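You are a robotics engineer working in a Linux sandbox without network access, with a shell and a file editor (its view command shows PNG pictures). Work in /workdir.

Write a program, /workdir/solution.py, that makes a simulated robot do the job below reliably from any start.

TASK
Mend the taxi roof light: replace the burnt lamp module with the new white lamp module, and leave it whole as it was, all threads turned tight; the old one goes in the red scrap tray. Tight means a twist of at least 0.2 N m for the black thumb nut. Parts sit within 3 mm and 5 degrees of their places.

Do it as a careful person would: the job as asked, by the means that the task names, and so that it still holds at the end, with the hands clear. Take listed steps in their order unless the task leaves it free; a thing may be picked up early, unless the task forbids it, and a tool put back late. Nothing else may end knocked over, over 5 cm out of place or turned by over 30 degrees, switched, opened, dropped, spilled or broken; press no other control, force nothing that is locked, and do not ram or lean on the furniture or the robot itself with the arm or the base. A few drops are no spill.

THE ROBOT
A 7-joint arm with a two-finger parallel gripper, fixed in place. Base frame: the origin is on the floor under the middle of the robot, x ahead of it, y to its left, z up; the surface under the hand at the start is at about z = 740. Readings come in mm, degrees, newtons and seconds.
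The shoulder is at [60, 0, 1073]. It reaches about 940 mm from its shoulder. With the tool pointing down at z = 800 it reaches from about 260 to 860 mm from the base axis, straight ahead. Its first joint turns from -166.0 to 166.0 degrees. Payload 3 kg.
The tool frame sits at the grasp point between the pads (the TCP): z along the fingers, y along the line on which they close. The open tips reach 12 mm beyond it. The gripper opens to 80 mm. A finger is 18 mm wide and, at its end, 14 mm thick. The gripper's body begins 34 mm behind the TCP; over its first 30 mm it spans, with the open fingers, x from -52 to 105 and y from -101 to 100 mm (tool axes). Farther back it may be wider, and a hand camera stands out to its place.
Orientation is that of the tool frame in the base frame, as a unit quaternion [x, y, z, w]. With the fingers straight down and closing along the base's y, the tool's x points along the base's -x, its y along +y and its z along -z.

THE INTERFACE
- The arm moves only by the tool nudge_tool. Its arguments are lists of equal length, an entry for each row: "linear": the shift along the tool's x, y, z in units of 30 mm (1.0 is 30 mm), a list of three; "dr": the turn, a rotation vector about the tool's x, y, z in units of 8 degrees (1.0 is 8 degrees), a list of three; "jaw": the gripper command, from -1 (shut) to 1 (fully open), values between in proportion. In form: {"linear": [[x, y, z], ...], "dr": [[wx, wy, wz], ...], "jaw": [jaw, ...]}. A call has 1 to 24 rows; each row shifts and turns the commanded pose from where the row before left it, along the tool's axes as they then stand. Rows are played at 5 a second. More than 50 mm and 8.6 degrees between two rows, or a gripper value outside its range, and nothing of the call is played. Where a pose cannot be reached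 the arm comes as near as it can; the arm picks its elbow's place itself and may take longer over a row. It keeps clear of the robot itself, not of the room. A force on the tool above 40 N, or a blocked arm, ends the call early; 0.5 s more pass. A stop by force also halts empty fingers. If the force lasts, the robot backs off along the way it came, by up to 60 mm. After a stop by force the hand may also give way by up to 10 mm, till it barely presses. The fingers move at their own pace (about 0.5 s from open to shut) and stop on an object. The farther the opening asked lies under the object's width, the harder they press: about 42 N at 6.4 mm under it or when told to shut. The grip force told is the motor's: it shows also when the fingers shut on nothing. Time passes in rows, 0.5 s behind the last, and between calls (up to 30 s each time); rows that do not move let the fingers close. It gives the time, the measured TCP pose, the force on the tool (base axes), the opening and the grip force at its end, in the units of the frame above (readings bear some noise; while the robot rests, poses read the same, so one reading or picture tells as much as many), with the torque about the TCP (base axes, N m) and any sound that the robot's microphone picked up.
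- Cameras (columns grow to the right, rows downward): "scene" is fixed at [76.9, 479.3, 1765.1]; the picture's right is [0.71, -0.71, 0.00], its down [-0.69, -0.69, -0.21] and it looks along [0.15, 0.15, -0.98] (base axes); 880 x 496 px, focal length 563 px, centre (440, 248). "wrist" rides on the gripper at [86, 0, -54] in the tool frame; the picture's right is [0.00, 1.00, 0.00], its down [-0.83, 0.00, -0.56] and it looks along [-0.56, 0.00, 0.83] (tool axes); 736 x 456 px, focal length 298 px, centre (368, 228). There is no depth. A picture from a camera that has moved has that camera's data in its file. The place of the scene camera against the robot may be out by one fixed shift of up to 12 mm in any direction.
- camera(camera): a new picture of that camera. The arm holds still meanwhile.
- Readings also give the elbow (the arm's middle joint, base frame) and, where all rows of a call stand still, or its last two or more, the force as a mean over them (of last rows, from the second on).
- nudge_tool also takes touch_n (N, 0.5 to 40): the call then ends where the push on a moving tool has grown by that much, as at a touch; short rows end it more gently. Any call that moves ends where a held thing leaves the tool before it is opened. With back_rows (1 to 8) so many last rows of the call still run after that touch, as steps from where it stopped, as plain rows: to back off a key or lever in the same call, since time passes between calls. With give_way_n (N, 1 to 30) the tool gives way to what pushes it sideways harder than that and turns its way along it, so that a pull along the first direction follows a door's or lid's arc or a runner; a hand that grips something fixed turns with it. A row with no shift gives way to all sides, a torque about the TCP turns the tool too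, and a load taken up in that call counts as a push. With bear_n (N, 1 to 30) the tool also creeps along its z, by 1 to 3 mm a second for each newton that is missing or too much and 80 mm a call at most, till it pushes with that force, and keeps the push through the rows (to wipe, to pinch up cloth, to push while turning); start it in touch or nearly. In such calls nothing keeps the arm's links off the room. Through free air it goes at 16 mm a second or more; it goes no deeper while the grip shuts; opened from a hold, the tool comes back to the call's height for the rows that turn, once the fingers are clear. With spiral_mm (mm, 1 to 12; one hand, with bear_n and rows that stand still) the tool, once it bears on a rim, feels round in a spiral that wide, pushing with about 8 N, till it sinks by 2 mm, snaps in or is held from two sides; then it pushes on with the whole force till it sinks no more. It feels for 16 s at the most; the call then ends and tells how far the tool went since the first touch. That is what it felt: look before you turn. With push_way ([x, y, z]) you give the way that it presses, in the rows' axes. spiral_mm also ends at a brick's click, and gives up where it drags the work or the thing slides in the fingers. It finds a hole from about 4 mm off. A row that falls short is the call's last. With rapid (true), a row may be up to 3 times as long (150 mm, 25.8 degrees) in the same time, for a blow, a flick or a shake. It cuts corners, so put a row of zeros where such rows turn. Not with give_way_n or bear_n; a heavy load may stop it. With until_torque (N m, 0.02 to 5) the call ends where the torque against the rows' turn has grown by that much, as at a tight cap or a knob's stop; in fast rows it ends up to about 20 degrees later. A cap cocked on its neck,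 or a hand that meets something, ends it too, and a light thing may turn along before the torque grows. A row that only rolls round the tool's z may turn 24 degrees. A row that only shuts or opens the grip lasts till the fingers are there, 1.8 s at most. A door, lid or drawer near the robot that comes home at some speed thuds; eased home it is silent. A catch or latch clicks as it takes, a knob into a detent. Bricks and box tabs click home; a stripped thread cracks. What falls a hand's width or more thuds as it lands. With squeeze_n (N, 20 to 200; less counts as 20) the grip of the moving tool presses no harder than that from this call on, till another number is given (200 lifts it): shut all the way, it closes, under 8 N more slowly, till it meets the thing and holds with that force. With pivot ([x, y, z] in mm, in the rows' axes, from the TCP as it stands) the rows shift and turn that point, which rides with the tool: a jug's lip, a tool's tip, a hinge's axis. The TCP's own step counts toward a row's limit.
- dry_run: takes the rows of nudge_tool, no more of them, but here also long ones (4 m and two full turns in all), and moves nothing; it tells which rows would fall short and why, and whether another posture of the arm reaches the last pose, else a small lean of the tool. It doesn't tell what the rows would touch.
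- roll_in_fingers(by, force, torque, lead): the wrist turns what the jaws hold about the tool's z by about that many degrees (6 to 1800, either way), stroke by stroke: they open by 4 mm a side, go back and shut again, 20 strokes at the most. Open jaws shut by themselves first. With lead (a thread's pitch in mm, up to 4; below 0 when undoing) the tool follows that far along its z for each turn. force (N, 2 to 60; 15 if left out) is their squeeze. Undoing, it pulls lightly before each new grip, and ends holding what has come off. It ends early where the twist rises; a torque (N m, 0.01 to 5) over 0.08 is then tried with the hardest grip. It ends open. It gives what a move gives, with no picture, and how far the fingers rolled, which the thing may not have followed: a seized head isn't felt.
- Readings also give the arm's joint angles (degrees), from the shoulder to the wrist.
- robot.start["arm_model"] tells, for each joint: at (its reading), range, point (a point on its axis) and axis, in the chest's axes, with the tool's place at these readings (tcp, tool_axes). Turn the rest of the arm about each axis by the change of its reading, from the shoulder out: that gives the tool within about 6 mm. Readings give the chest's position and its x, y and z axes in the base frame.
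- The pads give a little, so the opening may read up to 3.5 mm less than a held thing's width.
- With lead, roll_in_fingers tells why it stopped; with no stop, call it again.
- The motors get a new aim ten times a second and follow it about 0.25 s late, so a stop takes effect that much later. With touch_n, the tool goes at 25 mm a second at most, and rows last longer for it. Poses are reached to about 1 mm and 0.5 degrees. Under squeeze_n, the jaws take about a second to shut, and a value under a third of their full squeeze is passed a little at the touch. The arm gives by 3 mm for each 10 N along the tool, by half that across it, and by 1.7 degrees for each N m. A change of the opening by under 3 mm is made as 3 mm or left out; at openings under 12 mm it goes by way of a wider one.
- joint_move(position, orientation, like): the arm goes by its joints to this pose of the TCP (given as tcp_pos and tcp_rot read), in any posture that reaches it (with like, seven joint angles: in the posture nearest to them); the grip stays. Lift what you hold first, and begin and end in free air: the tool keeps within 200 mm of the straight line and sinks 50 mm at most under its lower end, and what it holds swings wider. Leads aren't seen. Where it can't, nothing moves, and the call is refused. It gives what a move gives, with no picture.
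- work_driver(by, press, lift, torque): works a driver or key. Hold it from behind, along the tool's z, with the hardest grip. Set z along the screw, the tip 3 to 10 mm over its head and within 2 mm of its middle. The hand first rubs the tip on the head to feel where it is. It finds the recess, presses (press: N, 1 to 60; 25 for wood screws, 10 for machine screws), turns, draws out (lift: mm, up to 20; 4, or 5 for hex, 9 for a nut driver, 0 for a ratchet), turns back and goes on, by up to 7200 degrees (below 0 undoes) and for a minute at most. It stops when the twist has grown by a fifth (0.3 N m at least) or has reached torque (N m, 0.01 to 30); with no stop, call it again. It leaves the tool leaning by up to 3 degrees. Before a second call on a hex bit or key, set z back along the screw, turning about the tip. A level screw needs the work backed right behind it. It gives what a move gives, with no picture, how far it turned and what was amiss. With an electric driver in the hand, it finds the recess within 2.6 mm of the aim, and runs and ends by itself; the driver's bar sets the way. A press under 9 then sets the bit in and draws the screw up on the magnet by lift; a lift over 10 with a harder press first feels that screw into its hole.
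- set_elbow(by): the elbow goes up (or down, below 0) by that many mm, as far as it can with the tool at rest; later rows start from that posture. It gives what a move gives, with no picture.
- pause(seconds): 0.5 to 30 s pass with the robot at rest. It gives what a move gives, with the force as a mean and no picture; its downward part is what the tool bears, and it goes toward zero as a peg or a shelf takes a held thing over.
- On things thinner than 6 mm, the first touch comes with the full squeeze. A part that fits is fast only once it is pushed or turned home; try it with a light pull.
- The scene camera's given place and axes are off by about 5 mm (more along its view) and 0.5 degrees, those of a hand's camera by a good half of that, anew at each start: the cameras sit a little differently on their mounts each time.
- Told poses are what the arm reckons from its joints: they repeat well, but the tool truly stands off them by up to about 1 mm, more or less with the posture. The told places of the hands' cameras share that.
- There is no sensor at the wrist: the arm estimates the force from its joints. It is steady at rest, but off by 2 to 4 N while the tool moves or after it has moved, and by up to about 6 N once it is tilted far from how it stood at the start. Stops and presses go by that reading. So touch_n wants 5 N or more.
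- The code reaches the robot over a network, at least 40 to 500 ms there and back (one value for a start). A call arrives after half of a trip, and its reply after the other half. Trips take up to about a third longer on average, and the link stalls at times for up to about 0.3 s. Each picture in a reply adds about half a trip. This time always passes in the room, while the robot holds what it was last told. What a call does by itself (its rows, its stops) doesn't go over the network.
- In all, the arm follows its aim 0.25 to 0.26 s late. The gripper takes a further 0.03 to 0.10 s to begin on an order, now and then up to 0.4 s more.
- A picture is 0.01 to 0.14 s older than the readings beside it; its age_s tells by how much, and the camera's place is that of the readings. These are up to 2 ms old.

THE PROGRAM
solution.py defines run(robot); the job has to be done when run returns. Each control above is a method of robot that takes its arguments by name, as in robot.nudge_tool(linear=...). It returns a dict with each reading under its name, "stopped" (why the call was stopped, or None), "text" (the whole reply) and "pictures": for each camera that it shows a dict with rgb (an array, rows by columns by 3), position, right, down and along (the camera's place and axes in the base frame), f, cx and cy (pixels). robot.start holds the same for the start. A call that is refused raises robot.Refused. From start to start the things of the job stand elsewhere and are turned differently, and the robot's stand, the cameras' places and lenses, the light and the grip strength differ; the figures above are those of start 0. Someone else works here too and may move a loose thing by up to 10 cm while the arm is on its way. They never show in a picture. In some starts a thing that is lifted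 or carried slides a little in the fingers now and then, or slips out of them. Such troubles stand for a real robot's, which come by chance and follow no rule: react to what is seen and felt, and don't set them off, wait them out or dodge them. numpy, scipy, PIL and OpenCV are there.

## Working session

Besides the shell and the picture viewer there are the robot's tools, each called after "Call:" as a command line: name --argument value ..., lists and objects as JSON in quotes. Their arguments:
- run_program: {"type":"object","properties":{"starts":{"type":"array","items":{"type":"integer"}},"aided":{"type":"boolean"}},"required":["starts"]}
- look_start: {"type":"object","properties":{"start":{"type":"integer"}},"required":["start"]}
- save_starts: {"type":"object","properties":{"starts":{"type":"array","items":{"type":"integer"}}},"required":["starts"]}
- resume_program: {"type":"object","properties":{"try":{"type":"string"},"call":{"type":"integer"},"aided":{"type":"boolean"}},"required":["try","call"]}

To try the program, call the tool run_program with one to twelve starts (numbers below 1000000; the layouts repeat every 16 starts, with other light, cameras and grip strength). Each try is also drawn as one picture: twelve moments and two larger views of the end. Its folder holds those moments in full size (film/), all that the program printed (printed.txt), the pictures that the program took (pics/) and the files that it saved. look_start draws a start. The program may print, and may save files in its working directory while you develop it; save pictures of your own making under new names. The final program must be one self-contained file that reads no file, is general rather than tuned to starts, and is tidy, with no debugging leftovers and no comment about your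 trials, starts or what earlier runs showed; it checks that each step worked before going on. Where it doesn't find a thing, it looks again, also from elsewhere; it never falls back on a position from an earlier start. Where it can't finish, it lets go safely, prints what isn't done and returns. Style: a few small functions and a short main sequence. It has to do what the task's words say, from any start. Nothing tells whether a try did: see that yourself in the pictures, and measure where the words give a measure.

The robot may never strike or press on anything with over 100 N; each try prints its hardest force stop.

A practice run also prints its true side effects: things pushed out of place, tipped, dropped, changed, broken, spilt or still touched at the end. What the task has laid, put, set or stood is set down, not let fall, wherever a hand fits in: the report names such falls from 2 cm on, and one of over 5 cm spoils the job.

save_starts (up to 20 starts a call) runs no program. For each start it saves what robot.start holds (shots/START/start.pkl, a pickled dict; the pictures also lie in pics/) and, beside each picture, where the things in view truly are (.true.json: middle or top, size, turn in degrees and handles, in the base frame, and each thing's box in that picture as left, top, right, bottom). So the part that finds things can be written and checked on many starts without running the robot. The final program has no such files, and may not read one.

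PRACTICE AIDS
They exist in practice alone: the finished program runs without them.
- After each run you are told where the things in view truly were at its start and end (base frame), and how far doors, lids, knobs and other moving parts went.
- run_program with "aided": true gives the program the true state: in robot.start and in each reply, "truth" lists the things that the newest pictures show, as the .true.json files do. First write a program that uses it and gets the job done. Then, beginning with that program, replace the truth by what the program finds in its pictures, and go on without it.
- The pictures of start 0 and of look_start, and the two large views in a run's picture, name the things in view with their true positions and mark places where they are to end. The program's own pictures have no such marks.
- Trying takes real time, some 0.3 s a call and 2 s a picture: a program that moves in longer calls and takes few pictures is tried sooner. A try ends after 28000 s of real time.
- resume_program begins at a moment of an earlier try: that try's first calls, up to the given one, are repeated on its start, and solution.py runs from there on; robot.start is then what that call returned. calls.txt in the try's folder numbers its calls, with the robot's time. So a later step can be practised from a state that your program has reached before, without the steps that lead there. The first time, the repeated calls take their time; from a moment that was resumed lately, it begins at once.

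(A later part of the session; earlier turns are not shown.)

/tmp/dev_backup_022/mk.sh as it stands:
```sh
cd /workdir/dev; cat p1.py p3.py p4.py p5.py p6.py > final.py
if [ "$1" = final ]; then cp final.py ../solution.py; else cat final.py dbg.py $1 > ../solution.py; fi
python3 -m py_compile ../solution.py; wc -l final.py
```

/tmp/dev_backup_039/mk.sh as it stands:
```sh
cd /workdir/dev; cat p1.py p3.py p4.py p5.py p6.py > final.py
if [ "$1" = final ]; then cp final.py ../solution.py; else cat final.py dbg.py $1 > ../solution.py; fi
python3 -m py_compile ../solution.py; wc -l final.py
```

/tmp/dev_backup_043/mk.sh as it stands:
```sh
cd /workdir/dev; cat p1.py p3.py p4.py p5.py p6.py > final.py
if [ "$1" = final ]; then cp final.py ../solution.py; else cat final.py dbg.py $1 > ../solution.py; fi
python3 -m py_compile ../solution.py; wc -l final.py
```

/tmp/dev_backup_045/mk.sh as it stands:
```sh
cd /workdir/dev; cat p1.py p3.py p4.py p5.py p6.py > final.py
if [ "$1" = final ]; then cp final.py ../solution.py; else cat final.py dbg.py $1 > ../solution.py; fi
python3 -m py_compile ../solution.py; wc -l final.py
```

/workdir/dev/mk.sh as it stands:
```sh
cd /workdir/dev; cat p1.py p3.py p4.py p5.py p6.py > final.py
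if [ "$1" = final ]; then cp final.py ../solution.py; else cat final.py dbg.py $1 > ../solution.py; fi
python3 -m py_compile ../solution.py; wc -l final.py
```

```bash
cd /workdir/dev; cat p6.py
```

```text
# ---------------------------------------------------------------- handling parts

# The tool's pose, the same in the held part's frame, and the least tilt with which the part can then be set down.
Grip = namedtuple("Grip", "tool hold width oddness tilted", defaults=[0, pose()])


def far_grips(part):
    """Grips on a module with more reach: by its sides or ends, leaning, off its middle or askew."""
    for lean, turn, off, skew in itertools.product((0, 10, -10, 18, -18, 24, -24, 32, 40), range(0, 360, 90), (0, 1), (0, -18, 18)):
        width, spare = (45.5, 8) if turn % 180 else (part.width, 16)
        pinch = pose(yaw=turn) @ pose(-np.sign(lean) * off * spare, 0, 12)
        hand = tool_pose((0, 0, 0), 0, lean) @ pose(z=-7)
        yield Grip(part.at @ pinch @ pose(yaw=skew) @ hand, pinch @ hand, width, 1 + abs(lean) / 5 + 8 * off + abs(skew))


def grips(bench, part, any_way=True, apart_from=()):
    """The easiest grips on a part where it lies."""
    holds = [pose(yaw=turn) @ part.grip for turn in range(0, 360, part.grip_period)]
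    options = [Grip(part.at @ hold, hold, part.width) for hold in holds]
    if any_way and part.shape is MODULE:
        options += far_grips(part)

    def strains(grip):
        yield grip.oddness + abs(wrist_turn(grip.tool)) / 1000
        yield from bench.strains(grip.tool, grip.width + 16, [part, *apart_from], spare_reach=20)

    return easiest(options, strains, slack=4)


def lose(bench, part):
    """Note that a part has to be looked for and put on a free place before the job goes on."""
    part.put(on_table(part.at))
    if part not in bench.astray:
        bench.astray.append(part)
        part.tried = []


def locate(bench, part):
    """Measure a loose part from where it is to be gripped. One that is not found upright may have been knocked over."""
    try:
        measure(bench, part, yaw_of(grips(bench, part)[0].tool))
    except Trouble:
        lose(bench, part)
        raise


def approach(bench, part, tool, opening):
    """Bring the open fingers down around a part, after a last look that it is still there."""
    arm = bench.arm
    arm.jaws(opening)
    bench.travel(tool @ pose(z=-38))
    confirm(bench, part.holder or part, bench.view())
    if not arm.move(tool, 5, touch_n=14):
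        raise Trouble("the fingers met something on their way down")
    arm.settle(tool)


def shut(bench, part, width, squeeze=200):
    arm = bench.arm
    arm.jaws(0, squeeze)
    if arm.reading["stopped"] or abs(arm.width - width) > 3:
        raise Trouble(f"the jaws did not get hold of the {part.name}")


def lift(bench, part, by=25.0):
    """Raise a part that the jaws have just shut on. If it starts to slide out, put it straight back."""
    arm = bench.arm
    part.put(part.at, arm)
    lifted = arm.rise(by, 6)
    if arm.holding and (not lifted or arm.width < arm.gripped - SLIDE):
        arm.rise(-by, 3, touch_n=12)
        arm.jaws(min(arm.gripped + 14, 80))
        raise Trouble(f"the {part.name} could not be lifted")
    bench.check_grip()


def pick(bench, part, any_way=False):
    """Take a part from the table, after a fresh look at it."""
    locate(bench, part)
    grip = grips(bench, part, any_way)[0]
    if part is not bench.hood and HOOD.distance(bench.hood.at, hand_points(grip.tool, grip.width)) < 2:
        lose(bench, part)
        raise Trouble(f"the {part.name} lies too near the hood")
    approach(bench, part, grip.tool, grip.width + 20)
    shut(bench, part, grip.width)
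    part.put(aligned(grip.tool @ np.linalg.inv(grip.hold), yaw_of(grip.tool), part.grip_period))
    lift(bench, part)


def check_hold(bench, part, view):
    """Measure how the part sits in the fingers now. False if that cannot be seen."""
    bench.check_grip()
    freedom = (0 if part is bench.hood else 3, 1, 3, 15 if part.shape is NUT else 0.3, 5, 0)
    slides = [pose(x, 0, z, 0, pitch) for pitch in (0, -10, 10) for x, z in ((0, -3), (0, -7), (0, 4), (-4, 0), (4, 0))]
    at, share = best_fit(part, [view], freedom, slides)
    if share > 0.65:
        part.put(at, bench.arm)
    return share > 0.65


def tool_for(part, target):
    """The pose of the tool that brings a held part to the target."""
    return target @ np.linalg.inv(part.offset)


def lower(bench, part, target, entry=0.0):
    """Lower a held part to its target, lined up from `entry` above it on. Returns how far above it stopped."""
    arm, tool = bench.arm, tool_for(part, target)
    stages = (9, 1), (6, 1), (4, 0.5), (2.5, 0.35)
    if all(arm.move(shifted(tool, z=entry + height), 5, trust, touch_n=14) for height, trust in stages):
        arm.move(shifted(tool, z=-2), 1.2, 0.25, touch_n=12)
    bench.check_grip()
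    return arm.at[2, 3] - tool[2, 3]


def line_up(bench, part):
    """Hold a part over its seat and measure both in one picture, as far as they show."""
    bench.travel(shifted(tool_for(part, bench.seat(part)), z=46 if part.shape is NUT else 30))
    view = bench.view()
    if part.shape is NUT:
        confirm(bench, bench.base, view)
    if part.shape is MODULE:
        bench.base.put(confirm(bench, bench.base, view))
    if not check_hold(bench, part, view):
        raise Trouble(f"the {part.name} sits badly in the fingers")
    if part.shape is NUT:
        part.put(part.at @ pose(yaw=yaw_of(bench.arm.at) - yaw_of(part.at)), bench.arm)


def insert(bench, part, entry, play, raised=0.0):
    """Lower a held part into its seat. Where it meets the rim, look again and try a little aside."""
    for asides in ([(0, 0, 0)], [(0, 0, 0), *circle(play, 0, sides=4)[1:]], circle(2 * play, 0, sides=8)[1:]):
        line_up(bench, part)
        if any(lower(bench, part, bench.seat(part) @ pose(x, y, raised), entry) < 3 for x, y, _ in asides):
            return
    raise Trouble(f"the {part.name} did not go into its place")


def drawn_back(tool, share=1.0):
    """Where a tool that leans sideways is clear of what it has let go, or that share of the way."""
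    return shifted(tool, *share * 85 * side_lean(tool) * tool[:2, 1])


def release(bench, part, at, holder=None):
    """Let go and rise. A part that stands on an edge is drawn over its tipping point while the grip loosens."""
    arm, wide = bench.arm, min(bench.arm.width + 14, 80)
    if abs(side_lean(arm.at)) > 0.4:
        step = relative(arm.at, drawn_back(arm.at, 1 / 24))
        arm.play([(step, opening) for opening in [0] * 3 + [arm.width + 3.5] * 7 + [wide] * 14])
    arm.jaws(wide)
    part.put(at, holder)
    arm.rise(40)


def free_spot(bench, part, keep_clear, rest=pose()):
    """The nearest bare place for a part that the hand can reach and that leaves the given room free."""
    grip = np.linalg.inv(part.offset) if part is bench.held else part.grip
    here, yaw = place_of(part.at), yaw_of(part.at)
    turns = {turn: pose(yaw=yaw + turn) for turn in range(-180, 180, 10 if part is bench.hood else 30)}
    places = CELLS[::3, ::3][bench.table.gaps[0][::3, ::3] > 35]
    places = places[np.linalg.norm((places - SHOULDER)[:, :2], axis=1) < (760 if tilt_of(rest) < 1 else 700)]
    options = sorted((distance + abs(turn), turn, index)
                     for index, distance in enumerate(np.linalg.norm(places - here, axis=1)) for turn in turns)
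    margin = 15 if part is bench.hood else 30
    bulk = np.unique(np.vstack([part.shape.cloud, apply(rest, part.shape.cloud)]), axis=0)

    def strains(option):
        effort, turn, index = option
        yield effort / 50
        at = turns[turn].copy()
        at[:3, 3] = places[index]
        points = apply(at, bulk)
        yield 5 * (margin - bench.table.support(points))
        yield from (5 * (15 - gap) for gap in room_left(part, at, keep_clear))
        yield 5 * (margin - bench.clearance(points, [part]))
        tool = at @ rest @ grip
        yield from bench.strains(tool, part.width + 30, [part])
        for later in (drawn_back(tool), aligned(at, azimuth(places[index]) + WRIST_MIDDLE, part.grip_period) @ part.grip):
            if max(apart(tool, later)) > 10:
                yield from bench.strains(later, part.width + 18, [part])

    _, turn, index = easiest(options, strains)[0]
    return shifted(turns[turn], *places[index])


def work_room(bench):
    """The room that the hand needs while the hood is off: for each errand, the ways of doing it."""
    errands = [[bench.base.at @ pose(x, 0, DECK) @ bench.new.grip] for x in SOCKETS]
    if bench.old.holder is not bench.tray:
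        errands.append([at @ bench.old.grip for at in tray_places(bench, [bench.hood])])
    if bench.old in bench.astray:
        errands.append([grip.tool for grip in fallen_grips(bench, bench.old, [bench.hood])])
    fetches = (fallen_grips if bench.new in bench.astray else grips)(bench, bench.new, apart_from=[bench.hood])
    errands.append([grip.tool for grip in fetches if fetches[0].oddness or not grip.oddness])
    return [[hand_points(tool, 60) for tool in ways] for ways in errands]


def room_left(part, at, errands):
    """For each errand, how far a part that lay there would be from the best way of doing it."""
    return (max(part.shape.distance(at, way) for way in ways) for ways in errands)


def set_down(bench, part, target, holder=None):
    short = lower(bench, part, target)
    release(bench, part, target, holder)
    if short > 6:
        lose(bench, part)
        raise Trouble(f"the {part.name} met something on its way down")


def park(bench, part, rest=pose()):
    """Set a held part down on the table, out of the way of the work; tilted as `rest` says."""
    level, keep_clear = tilt_of(rest) < 1, []
    if level and part in bench.light and bench.new.holder is None:
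        keep_clear = work_room(bench)
        if part is not bench.hood:
            keep_clear.append([apply(free_spot(bench, bench.hood, keep_clear), HOOD.cloud * (1.1, 1.5, 1))])
    target = free_spot(bench, part, keep_clear, rest) @ rest
    bench.travel(shifted(tool_for(part, target), z=20))
    if level:
        check_hold(bench, part, bench.view())
    set_down(bench, part, target)


# ---------------------------------------------------------------- the light as a whole

def working_place(bench):
    """The nearest place for the light where the hand can turn both nuts."""
    start = bench.base.at
    shifts = range(-180, 181, 15)
    options = sorted((np.linalg.norm([x, y, 4 * turn]), x, y, turn) for x in shifts for y in shifts for turn in range(-24, 25, 8))

    def strains(option):
        effort, x, y, turn = option
        yield effort / 30 + 10 * (effort > 0)
        tools = [start @ pose(x, y, 0, turn) @ bench.seats[nut] @ pose(yaw=roll) @ nut.grip
                 for nut in bench.nuts for roll in (-STROKE, STROKE)]
        yield from (30 - reach_left(tool) for tool in tools)
        for share, margin in ((1, 30), (0.66, 10), (0.33, 10)) if effort else ():
            points = apply(start @ pose(share * x, share * y, 0, share * turn), BASE.cloud)
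            yield 20 * (10 - bench.table.support(points))
            yield 200 * (1 - bench.clearance(points, bench.light) / margin)
        for tool in tools:
            yield from bench.strains(tool, 36, bench.light, spare_reach=35)

    _, x, y, turn = easiest(options, strains)[0]
    return start @ pose(x, y, 0, turn)


def slide_light(bench, goal):
    """Take the closed light by its hood and slide it over the table, bearing part of its weight."""
    arm, hood = bench.arm, bench.hood
    approach(bench, hood, hood.at @ hood.grip, 70)
    shut(bench, hood, hood.width)
    arm.rise(6, 2)
    grip = relative(bench.base.at, arm.at)
    arm.move(goal @ grip, 6)
    bench.base.put(on_table(arm.at @ np.linalg.inv(grip)))
    arm.rise(-6, 2)
    arm.jaws(70)
    arm.rise(40)


def move_light(bench, goal, within):
    """Slide the light till both of its ends are that near their places; each further try allows a little more."""
    for allowed in within + np.array([0, 0.3, 0.7, 1.5]):
        measure(bench, bench.base)
        if all(apart(bench.base.at @ pose(x), goal @ pose(x))[0] < allowed for x in STUDS):
            return
        slide_light(bench, goal)
    raise Trouble("the light did not slide to its place")


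def bring_light_near(bench):
    move_light(bench, working_place(bench), within=6)


def return_light(bench):
    move_light(bench, bench.home, within=1.5)


# ---------------------------------------------------------------- the thumb nuts

STROKE = 21.0                    # the hand can roll this far either way beside the hood
THREAD = 6.0                     # the length of thread that holds, at 1 mm a turn
FIRM_TWIST = 0.35                # N m
STROKES_A_TURN = 10              # each stroke takes the ten-sided nut on by one side


def over_nut(bench, nut, roll=0.0):
    """The tool's pose for turning a nut, at one height that suits the whole thread and clears the hood."""
    return bench.seat(nut) @ pose(z=5, yaw=roll) @ nut.grip


def turns_undone(bench, nut):
    return relative(bench.seat(nut), nut.at)[2, 3]


def spin(bench, nut, turns):
    """Turn a free-running nut stroke by stroke: up by that many turns, or down if they are negative."""
    arm, rest, way = bench.arm, np.eye(4), np.sign(turns)
    forth, back = pose(yaw=-way * STROKE), pose(yaw=way * STROKE)
    stroke = [(rest, 19), (forth, 19), (forth, 19), (rest, 33), (back, 33), (back, 33)]
    for _ in range(round(abs(turns) * STROKES_A_TURN / 4)):
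        if not (arm.move(over_nut(bench, nut, -way * STROKE)) and arm.play(stroke * 4)):
            raise Trouble("the hand was stopped while turning a nut")
        raised = np.clip(turns_undone(bench, nut) + way * 4 / STROKES_A_TURN, 0, THREAD)
        nut.put(shifted(bench.seat(nut), z=raised), bench.base)


def measure_stud(bench, nut):
    """Measure the base, going most by the view from above this nut's stud, and how high the nut stands on it."""
    base = bench.base
    view = measure(bench, base)[bench.nuts.index(nut)]
    base.put(fit(base, base.at, [view], (0.5, 0.5, 0, 0, 0, 0), (3, 2))[0])
    if nut.holder is base:
        at, share = best_fit(nut, [view], (0, 0, 4, 15, 0, 0), [pose(z=z, yaw=18) for z in (0, -5, 5)])
        if share > 0.65:
            nut.put(at, base)
        elif turns_undone(bench, nut) > THREAD - 1:
            lose(bench, nut)
            raise Trouble("a nut has come off its stud")


def reach_for_nut(bench, nut):
    measure_stud(bench, nut)
    approach(bench, nut, over_nut(bench, nut), 36)


def comes_off(bench, nut):
    """Pull lightly at the nut. If the thread still holds it, let go again."""
    arm = bench.arm
    arm.move(over_nut(bench, nut, STROKE - 3))
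    shut(bench, nut, nut.width)
    hold = relative(arm.at, bench.seat(nut) @ pose(z=THREAD, yaw=STROKE - 3))
    height, force = arm.at[2, 3], arm.reading["ft_force"][2]
    arm.rise(5, 2)
    if arm.at[2, 3] - height > 3.5 and force - arm.reading["ft_force"][2] < 5:
        nut.put(arm.at @ hold)
        return True
    arm.rise(-5, 2)
    arm.jaws(33)
    return False
< truncated lines 346-399 >
...se Trouble("a nut did not run down its thread")
    if not tight:
        raise Trouble("a nut did not get tight")


# ---------------------------------------------------------------- the hood and the modules

def remove_hood(bench):
    hood = bench.hood
    if hood.holder is bench.base:
        review(bench)
        measure(bench, bench.base)
        approach(bench, hood, hood.at @ hood.grip, 64)
        shut(bench, hood, hood.width)
        lift(bench, hood)
        park(bench, hood)


def make_room(bench):
    """Park the hood anew if things have been moved so that it is in the way."""
    hood = bench.hood
    review(bench)
    if hood.holder is None and hood not in bench.astray:
        locate(bench, hood)
        if min(room_left(hood, hood.at, work_room(bench))) < 3:
            pick(bench, hood)
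            park(bench, hood)


def work_on_socket(bench, x, module):
    """From now on this is the socket to be filled; the given module was last in it."""
    bench.seats[bench.new] = pose(x, 0, DECK)
    bench.base.shape = base_shape(set(SOCKETS) - {x})
    module.put(bench.seat(bench.new), bench.base)


def find_burnt(bench):
    """The burnt module is the dark one of the three."""
    views = measure(bench, bench.base)
    brightness = []
    for x in SOCKETS:
        top = apply(bench.base.at, cloud((x - 20, -6, DECK + 15), (x + 20, 6, DECK + 15), 3))
        brightness.append(np.median(views[-1].sample(views[-1].image[..., 1], top)))
    darkest, second, _ = np.argsort(brightness)
    if brightness[darkest] > 0.7 * brightness[second]:
        raise Trouble("no module looks burnt")
    work_on_socket(bench, SOCKETS[darkest], bench.old)


def tray_places(bench, apart_from=()):
    options = [(np.hypot(x, y), bench.tray.at @ pose(x, y, 4, turn))
               for x in (0, -15, 15) for y in (0, -25, 25) for turn in range(0, 360, 90)]

    def strains(option):
        tool = option[1] @ bench.old.grip
        yield option[0] / 5 + abs(wrist_turn(tool)) / 1000
        yield from bench.strains(tool, 32, [bench.tray, *apart_from], spare_reach=20)

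    return [at for _, at in easiest(options, strains, slack=6)]


def lay_in_tray(bench, rest=pose()):
    old, target = bench.old, tray_places(bench)[0] @ rest
    bench.travel(shifted(tool_for(old, target), z=45))
    view = bench.view()
    confirm(bench, bench.tray, view)
    check_hold(bench, old, view)
    set_down(bench, old, target, bench.tray)


def scrap_burnt(bench):
    old = bench.old
    if old.holder is bench.tray:
        return
    make_room(bench)
    measure(bench, bench.tray, yaw_of(tray_places(bench)[0]))
    if old.holder is bench.base:
        measure(bench, bench.base)
        approach(bench, old, old.at @ old.grip, 32)
        shut(bench, old, old.width)
        lift(bench, old)
    else:
        pick(bench, old, any_way=True)
    lay_in_tray(bench)


def press_home(bench, part):
    """Push till the module clicks in."""
    arm = bench.arm
    arm.rise(-13, 1, touch_n=26)
    if not arm.sounds:
        raise Trouble(f"the {part.name} did not click in")


def fit_new(bench):
    new = bench.new
    make_room(bench)
    locate(bench, new)
    if grips(bench, new)[0].oddness:
        pick(bench, new, any_way=True)
        park(bench, new)
    measure(bench, bench.base)
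    pick(bench, new)
    bench.arm.sounds = ""
    insert(bench, new, entry=RIM, play=0.8)
    press_home(bench, new)
    release(bench, new, bench.seat(new), bench.base)


def check_modules(bench):
    """Make sure that a module sits square in each socket. One that does not is fitted again like the new one."""
    views = measure(bench, bench.base)
    for view in views:
        del view.screens[bench.base]
    for x in SOCKETS:
        seat = bench.base.at @ pose(x, 0, DECK)
        at, share = fit(bench.new, seat, views, (2, 2, 2, 3, 3, 10))
        if share < 0.6 or max(apart(seat, at)) > 7:
            work_on_socket(bench, x, bench.new)
            lose(bench, bench.new)
            raise Trouble("a module is out of its socket")


def refit_hood(bench):
    hood = bench.hood
    if bench.new.holder is not bench.base:
        fit_new(bench)
    check_modules(bench)
    pick(bench, hood)
    insert(bench, hood, entry=18, play=1.5)
    release(bench, hood, bench.seat(hood), bench.base)


# ---------------------------------------------------------------- parts that have fallen

WAYS_TO_LIE = {HOOD: ((0, 17, 42, 75, 98, 122, 180), 4),       # rolls, and the step in yaw to try them at
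               NUT: ((0, 46, 90, 180), 30),
               MODULE: ((0, 90, 180), 15)}


def promising(scores, places):
    """In a table of scores by turn and place: the best entries, then the best ones of places well apart."""
    best = [(turn, k) for turn, row in enumerate(scores) for k in np.argsort(-row)[:4]]
    best = sorted(best, key=lambda entry: -scores[entry])[:16]
    for k in np.argsort(-scores.max(axis=0)):
        if len(best) < 26 and all(np.linalg.norm(places[k] - places[other]) > 30 for _, other in best):
            best.append((scores[:, k].argmax(), k))
    return best


def likely_poses(bench, part, views):
    """Resting poses near the part's last place that lie on its colour and whose outlines lie near edges."""
    shape, steps = part.shape, np.arange(-240, 241, 4)
    places = place_of(on_table(part.at)) + list(itertools.product(steps, steps, (0, 16)))
    places = places[bench.table.gaps_at(places)[0] > 0]
    cores = places + 0.8 * shape.middle
    coloured = [view.sample(closed(view.colours[part.colour], 61 if shape is HOOD else 15), cores) for view in views]
    seen = [view.sees(cores, view.screens) for view in views]
    places = places[np.sum(seen * np.where(coloured, 1, -3), axis=0) > 0]
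    nearness = [np.exp(-ndimage.distance_transform_edt(cv2.Canny(np.uint8(15 * np.sqrt(view.image)), 20, 40) == 0) / 4)
                for view in views]
    rolls, yaw_step = WAYS_TO_LIE[shape]
    for roll in rolls:
        rests = [shape.lying(pose(yaw=yaw, roll=roll)) for yaw in range(0, 360 if roll % 180 else part.period, yaw_step)]
        scores = np.zeros((len(rests), len(places)))
        for rest, row in zip(rests, scores):
            for view, near in zip(views, nearness):
                outline = shape.points[shape.outline(shifted(rest, *place_of(part.at)), place_of(view.camera))]
                row += view.sample(near, places[:, None] + apply(rest, outline[::len(outline) // 50 + 1])).mean(axis=1)
        yield from (shifted(rests[turn], *places[k]) for turn, k in promising(scores, places))


def in_tray(bench, part):
    return TRAY.distance(bench.tray.at, apply(part.at, [part.shape.middle])) <= 0


def lookalikes(shape, at):
    """Poses that are easily mistaken for this one."""
    middle, length = pose(*shape.middle), shape.corners[:, 0].max()
    changes = [pose(share * length) for share in (-0.24, -0.16, -0.08, 0, 0.08, 0.16, 0.24)]
    changes += [pose(roll=roll) for roll in (-90, -20, 20, 90, 180)]
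    return [at @ middle @ change @ np.linalg.inv(middle) for change in changes]


def fit_fallen(part, guesses, views):
    """The best of the poses that the guesses lead to, with its merit."""
    def rated(guess):
        at, share = fit(part, guess, views, (10, 10, 10, 20, 20, 20), (12, 8, 5, 3, 2))
        corners = apply(at, part.shape.corners)
        sunk = TABLE - corners[:, 2].min()
        unseen = np.mean([~view.sees(corners, view.screens) for view in views])
        return at, share - max(sunk - 2, 0) / 10 - max(unseen - 0.5, 0) - tilt_of(at) / 1500

    return max(map(rated, guesses), key=lambda result: result[1])


def find_fallen(bench, part):
    """Find how a fallen part lies, from three sides: first from high up, then from near. It may have pushed the base."""
    yaw = yaw_of(part.at)
    bench.arm.jaws(80)
    for height in (240, 200 if part is bench.hood else 125):
        over = place_of(on_table(part.at)) + (0, 0, height)
        views = [bench.view_from(tool_pose(over, azimuth(over) + WRIST_MIDDLE + turn) @ pose(height / 4 - 15))
                 for turn in (-110, 0, 110)]
        for view in views:
            del view.screens[part], view.screens[bench.tray]
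        at, merit = fit_fallen(part, [part.at, *likely_poses(bench, part, views)], views)
        at, merit = fit_fallen(part, lookalikes(part.shape, at), views)
        if merit > 0.42:
            part.put(aligned(at, yaw, 180) if part is bench.hood else at)
    if merit < (0.42 if part is bench.old and in_tray(bench, part) else 0.55):
        raise Trouble(f"the fallen {part.name} is nowhere to be seen")
    for view in views:
        view.screens[part] = part.shape, part.at
    pushes = [pose(x, y, 0, turn) for turn in (0, -12, 12) for x in (0, -30, 30) for y in (0, -20, 20, -40, 40)]
    at, share = best_fit(bench.base, views, LYING, pushes[1:], bench.riders(bench.base))
    if share > 0.7:
        bench.base.put(at)


def hood_grips(hood):
    """Grips on a hood however it lies: by its sides, where the jaws may turn it a little, or by its top and rim."""
    for side, turn in itertools.product((-1, 1), (0, 180)):
        hand, usual = tool_pose((0, 0, 0), turn), pose(yaw=turn) @ hood.grip
        for skew in (0, 10, 20):
            yield Grip(hood.at @ usual @ pose(roll=side * skew), usual, hood.width, skew)
        for hold, width, roll in ((pose(0, 23.7 * side, 35, roll=-90 * side), 69.5, 42), (pose(z=12, roll=180), 55.5, 140)):
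            yield Grip(hood.at @ hold @ hand, hold @ hand, width, tilted=pose(roll=side * roll))


def small_grips(part):
    """Grips on a nut or module however it lies: by its sides or ends, leaning any way, or by its top and bottom.

    One that lies on its top needs a shallow grip and the longest turn to tip over; a module tips only sideways."""
    turns, offs, height = (range(0, 360, 18), [0], 11.5) if part.shape is NUT else (range(0, 360, 90), [0, -1, 1], 8)
    on_top = tilt_of(part.at) > 135
    for turn, off, back in itertools.product(turns, offs, (7, 10, 13) if on_top else (7, 10)):
        width, spare = (45.5, 7) if part.shape is MODULE and turn % 180 else (part.width, 17)
        pinch, oddness = pose(yaw=turn) @ pose(off * spare), back + 10 * abs(off)
        limits = (-26, 50) if on_top and part.shape is NUT else (0, 0) if on_top and not turn % 180 else (-26, 44)
        for lean in range(-180, 180, 4):
            hold, last = (pinch @ tool_pose((0, 0, height), 0, angle) @ pose(z=-back) for angle in (lean, np.clip(lean, *limits)))
            yield Grip(part.at @ hold, hold, width, oddness, last @ np.linalg.inv(hold))
        for flip in (0, 180):
            hold = pinch @ pose(z=8.3, roll=90) @ tool_pose((0, 0, back), flip)
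            yield Grip(part.at @ hold, hold, 16, oddness, tool_pose((0, 0, 0), 0) @ np.linalg.inv(hold))


def opening_for(part, grip):
    return 80 if part.shape is HOOD else grip.width + 12


def fallen_grips(bench, part, apart_from=()):
    """The easiest grips on a fallen part; rather not like those that have left it lying as it does."""
    def strains(grip):
        yield np.inf if tilt_of(grip.tool) < 130 else grip.oddness + tilt_of(grip.tilted) * (part is not bench.old)
        yield (180 - tilt_of(grip.tool)) / 15 + (180 - tilt_of(grip.hold)) / 20 + 20 * abs(side_lean(grip.tool))
        yield sum(30 * (grip.hold[:3, 1] @ line) ** 2 for tilt, line in part.tried if abs(tilt - tilt_of(part.at)) < 25)
        yield from bench.strains(grip.tool, opening_for(part, grip), [part, *apart_from], spare_reach=20)

    return easiest(hood_grips(part) if part is bench.hood else small_grips(part), strains, slack=2)


def take_fallen(bench, part):
    """Take a fallen part as it lies, gently at first. Returns how to set it down so that it rocks toward upright."""
    make_room(bench)
    grip = fallen_grips(bench, part)[0]
    part.tried.append((tilt_of(part.at), grip.hold[:3, 1]))
    approach(bench, part, grip.tool, opening_for(part, grip))
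    for squeeze in (20, 200):
        shut(bench, part, grip.width, squeeze)
    part.put(grip.tool @ np.linalg.inv(grip.hold))
    lift(bench, part)
    return shifted(part.shape.resting(grip.tilted), z=1.5)


def hanging(part):
    """How a held part rests if it is set down with the fingers straight down."""
    return part.shape.lying(tool_pose((0, 0, 0), 0) @ part.offset)


def recover(bench, part):
    """Get a fallen part upright onto a free place, or the burnt module into the tray."""
    for handled in range(6):
        find_fallen(bench, part)
        if part is bench.old and in_tray(bench, part):
            part.put(part.at, bench.tray)
        elif part is bench.old:
            measure(bench, bench.tray, yaw_of(tray_places(bench)[0]))
            take_fallen(bench, part)
            lay_in_tray(bench, hanging(part))
        elif not handled or max(apart(part.at, on_table(part.at))) > 6:
            park(bench, part, take_fallen(bench, part))
            continue
        bench.astray.remove(part)
        return
    raise Trouble(f"the {part.name} could not be stood up")


# ---------------------------------------------------------------- the job

def let_go(bench):
    """Set down what the hand holds, a fallen part the way it hangs, and draw the hand back."""
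    arm, held = bench.arm, bench.held
    if held and arm.holding:
        arm.rise(25, 6)
        bench.check_grip()
        park(bench, held, hanging(held) if held in bench.astray else pose())
        return
    if held:
        lose(bench, held)
    arm.jaws(min(arm.width + 14, 80))
    arm.move(arm.at @ pose(z=-40), 10)


def give_up(bench):
    """Empty the hand: on a free place if that can be done, or else gently on what is below."""
    if not attempt(bench, let_go):
        bench.arm.rise(TABLE - bench.arm.at[2, 3], 3, touch_n=10)
        bench.arm.jaws(80)
        bench.arm.rise(60)


def attempt(bench, step, *parts):
    """Do a step, beginning it again if something goes wrong. True if it got done."""
    for tried in range(8):
        try:
            if tried:
                let_go(bench)
            while tried and bench.astray:
                recover(bench, bench.astray[-1])
            step(bench, *parts)
            return True
        except (Trouble, bench.robot.Refused) as trouble:
            print(f"{step.__name__}: {trouble}")
    return False


def withdraw(bench):
    bench.overview(azimuth(place_of(bench.base.at)))


def run(robot):
    bench = Bench(robot)
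    steps = [(survey,), (bring_light_near,), *((remove_nut, nut) for nut in bench.nuts), (remove_hood,),
             (find_burnt,), (scrap_burnt,), (fit_new,),
             (refit_hood,), *((refit_nut, nut) for nut in bench.nuts), (return_light,), (withdraw,)]
    for done, step in enumerate(steps):
        if not attempt(bench, *step):
            give_up(bench)
            print("Not done:", ", ".join(left[0].__name__.replace("_", " ") for left in steps[done:]))
            return
    print("The light is mended.")
```

```bash
cd /workdir/dev; cat x8.py; cat dbg.py; sh mk.sh x8.py; cat /tmp/bash_jobs.1000/dd8f2f14d16a/stdout
```

```text
# practice harness: turn parts over on purpose, then recover them
_rng=np.random.default_rng(int(_tm.time()*1e6)%2**31)
def _upset(bench,part,want):
    for _ in range(5):
        find_fallen(bench,part)
        if tilt_of(part.at)>want: return
        h=11.5 if part.shape is NUT else 8; best=[]
        for turn in (range(0,360,36) if part.shape is NUT else (90,270)):
            for lean in range(-180,180,4):
                hold=pose(yaw=turn)@tool_pose((0,0,h),0,lean)@pose(z=-9); tool=part.at@hold; w=26.5 if part.shape is NUT else 45.5
                if tilt_of(tool)<133 or abs(side_lean(tool))>.33: continue
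                s=sum(max(x,0) for x in bench.strains(tool,w+12,[part]))
                for e in (-26,44):
                    t=tool_pose((0,0,h),0,e)@np.linalg.inv(hold); best.append((s/4-tilt_of(t),len(best),Grip(tool,hold,w,0,t)))
        g=min(best)[2]
        approach(bench,part,g.tool,g.width+12); shut(bench,part,g.width,20); shut(bench,part,g.width); lift(bench,part)
        park(bench,part,shifted(part.shape.resting(g.tilted),z=1.5))
_tf=take_fallen
def take_fallen(bench,part):
    _S.setdefault('tilts',[]).append(round(tilt_of(part.at))); r=_tf(bench,part); _log('J',bench.arm.reading['joint angles'],'rest tilt',round(tilt_of(r))); return r
def _trial(bench,part,want):
    if not _S.get('up'):
        _S['up']=1; part.tried=[]; bench.astray.append(part); _upset(bench,part,want); recover(bench,part)
def _run(robot):
    bench=Bench(robot); n0,n1=bench.nuts; nut=bench.nuts[_rng.integers(2)]
    for step in [(survey,),(bring_light_near,),(remove_nut,nut)]: assert attempt(bench,*step)
    for part,want in ((nut,150),(nut,150),(bench.new,150),(nut,150)):
        _S['up']=0; _S['tilts']=[]; ok=attempt(bench,_trial,part,want); print(part.name,ok,_S['tilts'])
        if not ok: return


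# ======== development harness (not part of the final file)
import pickle as _pk, time as _tm, traceback as _tb
np.set_printoptions(precision=2,suppress=True,linewidth=250)
_L=open('log.txt','w'); _S={'n':0,'clock':0,'pic':0,'truth':[],'depth':0}
def six(T): return np.r_[T[:3,3],Rotation.from_matrix(T[:3,:3]).as_euler('ZYX',degrees=True)]
def _log(*a): print(f"{_S['n']:4d} {_S['clock']:6.1f}",' '*_S['depth'],*a,file=_L,flush=True)
class _R:
    def __init__(s,r): s.r=r; s.start=r.start; s.Refused=r.Refused
    def __getattr__(s,name):
        def call(**kw):
            _S['n']+=1; o=getattr(s.r,name)(**kw); _S['clock']=o.get('clock',_S['clock'])
            if name=='camera':
                _S['pic']+=1; _S['truth']=[t for t in o.get('truth',[]) if 'centre' in t]
            ex={k:v for k,v in o.items() if (k in('stopped','heard','fingers rolled') or 'reach' in k or 'touch' in k or 'lef' in k) and v}
            if ex or name=='roll_in_fingers': _log('  *',name,ex,o.get('tcp_pos'),'F',o.get('ft_force'),'w',o.get('gripper_width'))
            if name=='nudge_tool' and len(kw['jaw'])==1 and kw['jaw'][0]==-1 and abs(kw['dr'][0][2]-STROKE/40)<1e-6: _S.setdefault('tw',[]).append((o['wrist_torque'][2],o['gripper_width']))
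            elif _S.get('tw'): _log('  twist',*(' '.join(map(str,c))+' |' for c in zip(*_S.pop('tw'))))
            return o
        return call
def _short(x):
    if isinstance(x,Part): return x.name
    if isinstance(x,np.ndarray) and x.shape==(4,4): return str(six(x))
    if isinstance(x,(float,np.floating)): return f'{x:.2f}'
    if isinstance(x,(int,bool,str,np.bool_)): return str(x)
    return ''
def _trace(name):
    f=globals()[name]
    def g(*a,**k):
        _log(name,*[_short(x) for x in a[1:]]); _S['depth']+=1; t=_tm.process_time()
        try: r=f(*a,**k)
        except Exception as e:
            if not hasattr(e,'seen'): e.seen=1; _log('!!',name,repr(e),'w',a[0].arm.width)
            raise
        finally: _S['depth']-=1
        if _short(r) or name in('shut','press_home','lift'):
            o=a[0].arm.reading; _log(' =',name,_short(r),o['tcp_pos'],'F',o['ft_force'],'w',o['gripper_width'],o['grip_force'],f'cpu{_tm.process_time()-t:.0f}')
        return r
    g.__name__=name; globals()[name]=g
for _n in 'make_room recover find_fallen take_fallen insert firm_stroke survey calibrate search measure review pick shut lift check_hold lower release free_spot park working_place slide_light bring_light_near return_light spin comes_off remove_nut tighten refit_nut remove_hood refit_hood find_burnt scrap_burnt press_home fit_new let_go withdraw inspect pull_out recover_fallen'.split():
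    if _n in globals(): _trace(_n)
_fit=fit
_TN={"light's base":'base','hood':'hood','thumb nut':'nut','new module':'white','burnt module':'burnt','scrap tray':'tray'}
def fit(part,guess,views,freedom,searches=(8,5,3,2),*a,**k):
    at,q=_fit(part,guess,views,freedom,searches,*a,**k)
    if searches!=(4,3,2) and not freedom[5]:
        c=apply(at,part.shape.middle); T=[t for t in _S['truth'] if _TN[part.name] in t['name']]; e=''
        if T: t=min(T,key=lambda t:np.linalg.norm(t['centre']-c)); e=f"truth-est {(t['centre']-c).round(1)} {wrap(t['yaw']-yaw_of(at),part.period):.1f} tilt {t['tilt']}"
        _log(' fit',part.name,f'{q:.2f}','d',six(relative(guess,at)),'v',[getattr(v,'k',0) for v in views],e)
        _F.append((_S['n'],part.name,at,[getattr(v,'k',0) for v in views]))
    return at,q
_V={};_F=[]
_view=Bench.view
def _v(self,camera='wrist'):
    v=_view(self,camera); v.k=_S['n']
    _V[v.k]=dict(cam=v.camera,f=v.focal,c=v.centre,kind=camera,pic=_S['pic'],truth=_S['truth'],tool=self.arm.at,screens=[(getattr(p,'name',p),s[1]) for p,s in v.screens.items()]); return v
Bench.view=_v
_run=run
def run(robot):
    try: _run(_R(robot))
    finally:
        _pk.dump((_V,_F),open('views.pkl','wb')); _log('cpu',_tm.process_time())
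if 'confirm' in globals():
    _confirm=confirm
    def confirm(bench,part,view):
        _log('confirm',part.name)
        return _confirm(bench,part,view)

_ff=find_fallen
def find_fallen(bench,part):
    g=part.at
    try: _ff(bench,part)
    finally:
        c=apply(part.at,part.shape.middle); ks=list(_V)[-6:]; T=[t for k in ks for t in _V[k]['truth'] if _TN[part.name] in t['name']]
        t=min(T,key=lambda t:np.linalg.norm(t['centre']-c),default=None); _F.append((_S['n'],'fallen '+part.name,g,ks))
        _log(' FALLEN',part.name,c.round(),'tilt',round(tilt_of(part.at)),'truth',t and ((t['centre']-c).round(),t['tilt']))
1578 final.py
```

Call:
run_program --starts '[1,6,8]' --aided true

```text
start 1: the program ran to its end; ended at 1689 s after 713 calls; force stops 0; side effects: none; picture: runs/047_start1/film.png
truly, at the start (base frame, mm): roof light base middle [290.0, 710.0, 756.0], turned -19.0 degrees; yellow taxi hood middle [290.0, 710.0, 789.0], turned -19.0 degrees; white lamp module middle [70.0, 694.0, 747.0], turned 172.0 degrees; black thumb nut middle [160.0, 756.0, 767.0], turned -19.0 degrees; black thumb nut middle [420.0, 664.0, 767.0], turned -19.0 degrees; red scrap tray top [567.0, 582.0, 744.0], turned -72.0 degrees; red scrap tray middle [567.0, 582.0, 757.0], turned -72.0 degrees
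truly, at the end (base frame, mm): roof light base middle [290.0, 710.0, 756.0], turned -19.0 degrees; yellow taxi hood middle [290.0, 710.0, 789.0], turned -19.0 degrees; white lamp module middle [206.0, 570.0, 747.0], turned -96.0 degrees; black thumb nut middle [286.0, 480.0, 748.0], turned -103.0 degrees; black thumb nut middle [420.0, 664.0, 767.0], turned -19.0 degrees; red scrap tray top [567.0, 582.0, 744.0], turned -72.0 degrees; red scrap tray middle [567.0, 582.0, 757.0], turned -72.0 degrees; red arrow face middle [684.0, 323.0, 758.0], turned 45.0 degrees
_trial: the thumb nut slipped out of the fingers
thumb nut True [0]
_trial: the fingers met something on their way down
thumb nut True [90, 46]
new module True [179, 89]
_trial: the thumb nut is no longer where it was
_trial: the arm was stopped on its way
thumb nut True [90]

start 6: the program ran to its end; ended at 2102 s after 849 calls; force stops 0; side effects: none; picture: runs/047_start6/film.png
truly, at the start (base frame, mm): roof light base middle [234.0, 590.0, 756.0], turned 5.0 degrees; yellow taxi hood middle [234.0, 590.0, 789.0], turned 5.0 degrees; white lamp module middle [147.0, 758.0, 747.0], turned -75.0 degrees; black thumb nut middle [97.0, 579.0, 767.0], turned 5.0 degrees; black thumb nut middle [372.0, 601.0, 767.0], turned 5.0 degrees; red scrap tray top [527.0, 387.0, 744.0], turned -15.0 degrees
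truly, at the end (base frame, mm): roof light base middle [220.0, 588.0, 756.0], turned 5.0 degrees; yellow taxi hood middle [220.0, 588.0, 789.0], turned 5.0 degrees; white lamp module middle [-14.0, 573.0, 747.0], turned -16.0 degrees; black thumb nut middle [-11.0, 663.0, 748.0], turned -37.0 degrees; black thumb nut middle [358.0, 600.0, 767.0], turned 5.0 degrees; red scrap tray top [527.0, 387.0, 744.0], turned -15.0 degrees
thumb nut True [180, 47]
thumb nut True [180]
new module True [178, 91]
thumb nut True [180]

start 8: the program ran to its end; ended at 1984 s after 851 calls; force stops 0; side effects: none; picture: runs/047_start8/film.png
truly, at the start (base frame, mm): roof light base middle [343.0, 631.0, 756.0], turned -83.0 degrees; yellow taxi hood middle [343.0, 631.0, 789.0], turned -83.0 degrees; white lamp module middle [101.0, 646.0, 747.0], turned -127.0 degrees; black thumb nut middle [327.0, 768.0, 767.0], turned -83.0 degrees; black thumb nut middle [358.0, 494.0, 767.0], turned -83.0 degrees; red scrap tray top [566.0, 496.0, 744.0], turned -36.0 degrees
truly, at the end (base frame, mm): roof light base middle [316.0, 598.0, 756.0], turned -75.0 degrees; yellow taxi hood middle [316.0, 598.0, 789.0], turned -75.0 degrees; white lamp module middle [138.0, 599.0, 747.0], turned -124.0 degrees; black thumb nut middle [48.0, 675.0, 748.0], turned 90.0 degrees; red scrap tray top [566.0, 496.0, 744.0], turned -36.0 degrees
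thumb nut True [179]
thumb nut True [179]
new module True [179, 90]
thumb nut True [180]
```

```bash
J=/tmp/bash_jobs.1000/dd8f2f14d16a; ls $J; tail -40 $J/stdout; tail -5 $J/stderr; ps aux | grep run_c1 | head -4; cd /workdir; grep -h FALLEN runs/047_start*/log.txt | cut -c1-140
```

```text
pid
stderr
stdout
waiter
agent    13612  0.0  0.0   4320  2676 ?        S    02:42   0:00 grep run_c1
 112  286.1   FALLEN thumb nut [ 14. 751. 749.] tilt 0 truth (array([ 0.,  0., -1.]), 0)
 153  382.8   FALLEN thumb nut [184. 613. 749.] tilt 0 truth (array([ 0.,  0., -1.]), 0)
 186  463.8    FALLEN thumb nut [195. 582. 748.] tilt 0 truth (array([ 0., -0., -0.]), 0)
 229  560.1    FALLEN thumb nut [284. 480. 748.] tilt 0 truth (array([-0.,  0., -0.]), 0)
 247  620.2   FALLEN thumb nut [284. 480. 748.] tilt 0 truth (array([-0.,  0., -0.]), 0)
 284  712.2   FALLEN thumb nut [294. 482. 753.] tilt 91 truth (array([0., 0., 0.]), 90)
 307  779.3    FALLEN thumb nut [294. 482. 753.] tilt 90 truth (array([0., 0., 0.]), 90)
 348  869.4    FALLEN thumb nut [296. 486. 751.] tilt 46 truth (array([ 0., -0., -0.]), 46)
 391  963.0    FALLEN thumb nut [300. 481. 748.] tilt 1 truth (array([-0.,  0., -0.]), 0)
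 408 1013.7   FALLEN new module [ 70. 694. 747.] tilt 1 truth (array([-0.,  0., -0.]), 0)
 448 1097.3   FALLEN new module [ 91. 676. 749.] tilt 89 truth (array([-0.,  0.,  0.]), 90)
 488 1178.5   FALLEN new module [112. 635. 748.] tilt 179 truth (array([-0.,  0., -1.]), 180)
 505 1225.5    FALLEN new module [112. 635. 747.] tilt 179 truth (array([-0.,  0., -0.]), 180)
 547 1306.4    FALLEN new module [180. 585. 749.] tilt 89 truth (array([-0., -0.,  0.]), 90)
 589 1385.8    FALLEN new module [206. 570. 747.] tilt 1 truth (array([-0.,  0., -0.]), 0)
 606 1437.2   FALLEN thumb nut [300. 481. 748.] tilt 0 truth (array([-0.,  0., -0.]), 0)
 644 1523.0   FALLEN thumb nut [279. 477. 748.] tilt 8 truth (array([3., 1., 5.]), 90)
 654 1556.7    FALLEN thumb nut [279. 477. 748.] tilt 8 truth (array([3., 1., 5.]), 90)
 671 1599.2    FALLEN thumb nut [282. 478. 753.] tilt 90 truth (array([-0.,  0., -0.]), 90)
 713 1688.8    FALLEN thumb nut [286. 480. 748.] tilt 1 truth (array([-0., -0., -0.]), 0)
 131  310.1   FALLEN thumb nut [ -1. 601. 748.] tilt 0 truth (array([ 0.,  0., -0.]), 0)
 170  407.1   FALLEN thumb nut [-16. 615. 753.] tilt 90 truth (array([-1.,  0., -0.]), 90)
 209  499.6   FALLEN thumb nut [-35. 610. 748.] tilt 180 truth (array([-0., -0., -0.]), 180)
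 226  557.8    FALLEN thumb nut [-34. 610. 748.] tilt 180 truth (array([-1., -0., -0.]), 180)
 267  651.7    FALLEN thumb nut [-41. 632. 751.] tilt 47 truth (array([ 0.,  1., -0.]), 46)
 311  778.8    FALLEN thumb nut [-44. 630. 748.] tilt 0 truth (array([-1.,  0., -0.]), 0)
 328  834.6   FALLEN thumb nut [-44. 630. 748.] tilt 0 truth (array([-1.,  0., -0.]), 0)
 366  924.8   FALLEN thumb nut [-29. 660. 748.] tilt 0 truth (array([ 0.,  0., -0.]), 0)
 400 1009.4   FALLEN thumb nut [-29. 637. 753.] tilt 90 truth (array([-0.,  0., -0.]), 90)
 438 1094.4   FALLEN thumb nut [-48. 647. 748.] tilt 180 truth (array([ 0.,  1., -0.]), 180)
 455 1150.8    FALLEN thumb nut [-48. 647. 748.] tilt 180 truth (array([ 0.,  1., -0.]), 180)
 494 1243.0    FALLEN thumb nut [-65. 630. 748.] tilt 0 truth (array([-0.,  0., -0.]), 0)
 511 1299.0   FALLEN new module [147. 758. 748.] tilt 0 truth (array([-0.,  0., -1.]), 0)
 550 1391.1   FALLEN new module [  2. 542. 749.] tilt 89 truth (array([0., 1., 0.]), 90)
 588 1470.5   FALLEN new module [  4. 546. 748.] tilt 178 truth (array([-0.,  1., -1.]), 180)
 605 1517.9    FALLEN new module [  4. 546. 747.] tilt 178 truth (array([-0.,  1., -0.]), 180)
 649 1612.1    FALLEN new module [-14. 571. 749.] tilt 91 truth (array([-0.,  0., -0.]), 90)
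 693 1703.4    FALLEN new module [-14. 572. 747.] tilt 1 truth (array([-0.,  1., -0.]), 0)
 710 1755.1   FALLEN thumb nut [-65. 630. 748.] tilt 1 truth (array([-0.,  0., -0.]), 0)
 748 1843.5   FALLEN thumb nut [-16. 662. 753.] tilt 90 truth (array([-0.,  1., -0.]), 90)
 788 1939.8   FALLEN thumb nut [  4. 686. 749.] tilt 180 truth None
 806 1999.9    FALLEN thumb nut [  3. 686. 748.] tilt 180 truth None
 849 2101.4    FALLEN thumb nut [-11. 663. 749.] tilt 0 truth (array([ 0.,  0., -1.]), 0)
 136  310.9   FALLEN thumb nut [179. 737. 749.] tilt 0 truth (array([-0.,  0., -1.]), 0)
 176  403.1   FALLEN thumb nut [ 59. 704. 749.] tilt 0 truth (array([ 0.,  0., -1.]), 0)
 214  490.3   FALLEN thumb nut [ 29. 694. 754.] tilt 90 truth (array([-0.,  0., -1.]), 90)
 252  577.7   FALLEN thumb nut [ 35. 679. 749.] tilt 180 truth (array([-0., -0., -1.]), 180)
 270  641.3    FALLEN thumb nut [ 35. 679. 749.] tilt 179 truth (array([-0., -0., -1.]), 180)
 307  731.9    FALLEN thumb nut [ 13. 671. 749.] tilt 1 truth (array([-0., -0., -1.]), 0)
 324  786.0   FALLEN thumb nut [ 13. 671. 749.] tilt 0 truth (array([-0., -0., -1.]), 0)
 362  868.3   FALLEN thumb nut [ 15. 668. 753.] tilt 91 truth (array([-0., -0., -0.]), 90)
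 400  956.7   FALLEN thumb nut [ 16. 679. 749.] tilt 179 truth None
 418 1011.5    FALLEN thumb nut [ 16. 679. 749.] tilt 179 truth None
 461 1102.8    FALLEN thumb nut [ -5. 663. 749.] tilt 0 truth (array([ 0.,  0., -1.]), 0)
 478 1151.0   FALLEN new module [120. 705. 748.] tilt 1 truth (array([-0.,  0., -1.]), 0)
 517 1229.3   FALLEN new module [138. 694. 749.] tilt 89 truth (array([-0., -0., -0.]), 90)
 555 1309.5   FALLEN new module [128. 605. 748.] tilt 179 truth (array([-0.,  1., -1.]), 180)
 572 1353.3    FALLEN new module [128. 605. 748.] tilt 179 truth (array([-0.,  1., -1.]), 180)
 615 1432.2    FALLEN new module [136. 599. 749.] tilt 90 truth (array([ 0., -0., -0.]), 90)
 657 1508.6    FALLEN new module [138. 598. 748.] tilt 1 truth (array([ 0.,  1., -1.]), 0)
 674 1556.6   FALLEN thumb nut [ -5. 663. 749.] tilt 0 truth (array([ 0., -0., -1.]), 0)
 714 1652.8   FALLEN thumb nut [ 25. 687. 749.] tilt 0 truth (array([-0., -0., -1.]), 0)
 754 1745.9   FALLEN thumb nut [ 39. 699. 754.] tilt 90 truth (array([-1.,  0., -1.]), 90)
 792 1831.4   FALLEN thumb nut [ 38. 681. 749.] tilt 179 truth (array([-0., -0., -1.]), 180)
 809 1893.5    FALLEN thumb nut [ 38. 681. 749.] tilt 180 truth (array([ 0., -0., -1.]), 180)
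 851 1983.9    FALLEN thumb nut [ 48. 675. 749.] tilt 0 truth (array([ 0.,  0., -1.]), 0)
```

```bash
cd /workdir/dev; sh mk.sh final; cp ../solution.py /tmp/solution_048.py; grep -nE "truth|pickle|open\(|_log|import " ../solution.py; md5sum ../solution.py; sed -n '/^def comes_off/,/^# -.*the hood and the modules/p' ../solution.py
```

```text
1578 final.py
6:import itertools
7:from collections import namedtuple
9:import cv2
10:import numpy as np
11:from scipy import ndimage
12:from scipy.optimize import least_squares, minimize
13:from scipy.spatial import ConvexHull
14:from scipy.spatial.transform import Rotation
0cde87e0d27697ae44d1cf1e6d812a88  ../solution.py
def comes_off(bench, nut):
    """Pull lightly at the nut. If the thread still holds it, let go again."""
    arm = bench.arm
    arm.move(over_nut(bench, nut, STROKE - 3))
    shut(bench, nut, nut.width)
    hold = relative(arm.at, bench.seat(nut) @ pose(z=THREAD, yaw=STROKE - 3))
    height, force = arm.at[2, 3], arm.reading["ft_force"][2]
    arm.rise(5, 2)
    if arm.at[2, 3] - height > 3.5 and force - arm.reading["ft_force"][2] < 5:
        nut.put(arm.at @ hold)
        return True
    arm.rise(-5, 2)
    arm.jaws(33)
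    return False


def remove_nut(bench, nut):
    if nut.holder is bench.base:
        review(bench)
        reach_for_nut(bench, nut)
        spin(bench, nut, THREAD - turns_undone(bench, nut))
        for _ in range(10):
            spin(bench, nut, 0.4)
            if comes_off(bench, nut):
                break
        else:
            raise Trouble("a nut does not come off its stud")
        lift(bench, nut, 15)
        park(bench, nut)


def firm_stroke(bench, nut):
    """One slow stroke with the hardest grip. True if the twist got firm and the jaws rode over the nut's corners."""
    arm, widths, twists = bench.arm, [], []
    arm.move(over_nut(bench, nut, STROKE))
    shut(bench, nut, nut.width)
    for _ in range(10):
        widths.append(arm.width)
        arm.play([(pose(yaw=STROKE / 5), 0)])
        twists.append(arm.reading["wrist_torque"][2])
    widths.append(arm.width)
    arm.jaws(34)
    return np.ptp(twists) > FIRM_TWIST and max(widths - np.minimum.accumulate(widths)) > 0.55


def tighten(bench, nut):
    firm = 0
    for _ in range(24):
        firm += firm_stroke(bench, nut)
        if firm == 2:
            return True
    return False


def refit_nut(bench, nut):
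    if nut.holder is not bench.base:
        measure_stud(bench, nut)
        pick(bench, nut)
        insert(bench, nut, entry=7, play=1.3, raised=THREAD)
        release(bench, nut, shifted(bench.seat(nut), z=THREAD), bench.base)
    reach_for_nut(bench, nut)
    spin(bench, nut, -max(turns_undone(bench, nut), 0))
    tight = tighten(bench, nut)
    bench.arm.rise(40)
    measure_stud(bench, nut)
    if turns_undone(bench, nut) > 1.5:
        remove_nut(bench, nut)
        raise Trouble("a nut did not run down its thread")
    if not tight:
        raise Trouble("a nut did not get tight")


# ---------------------------------------------------------------- the hood and the modules
```

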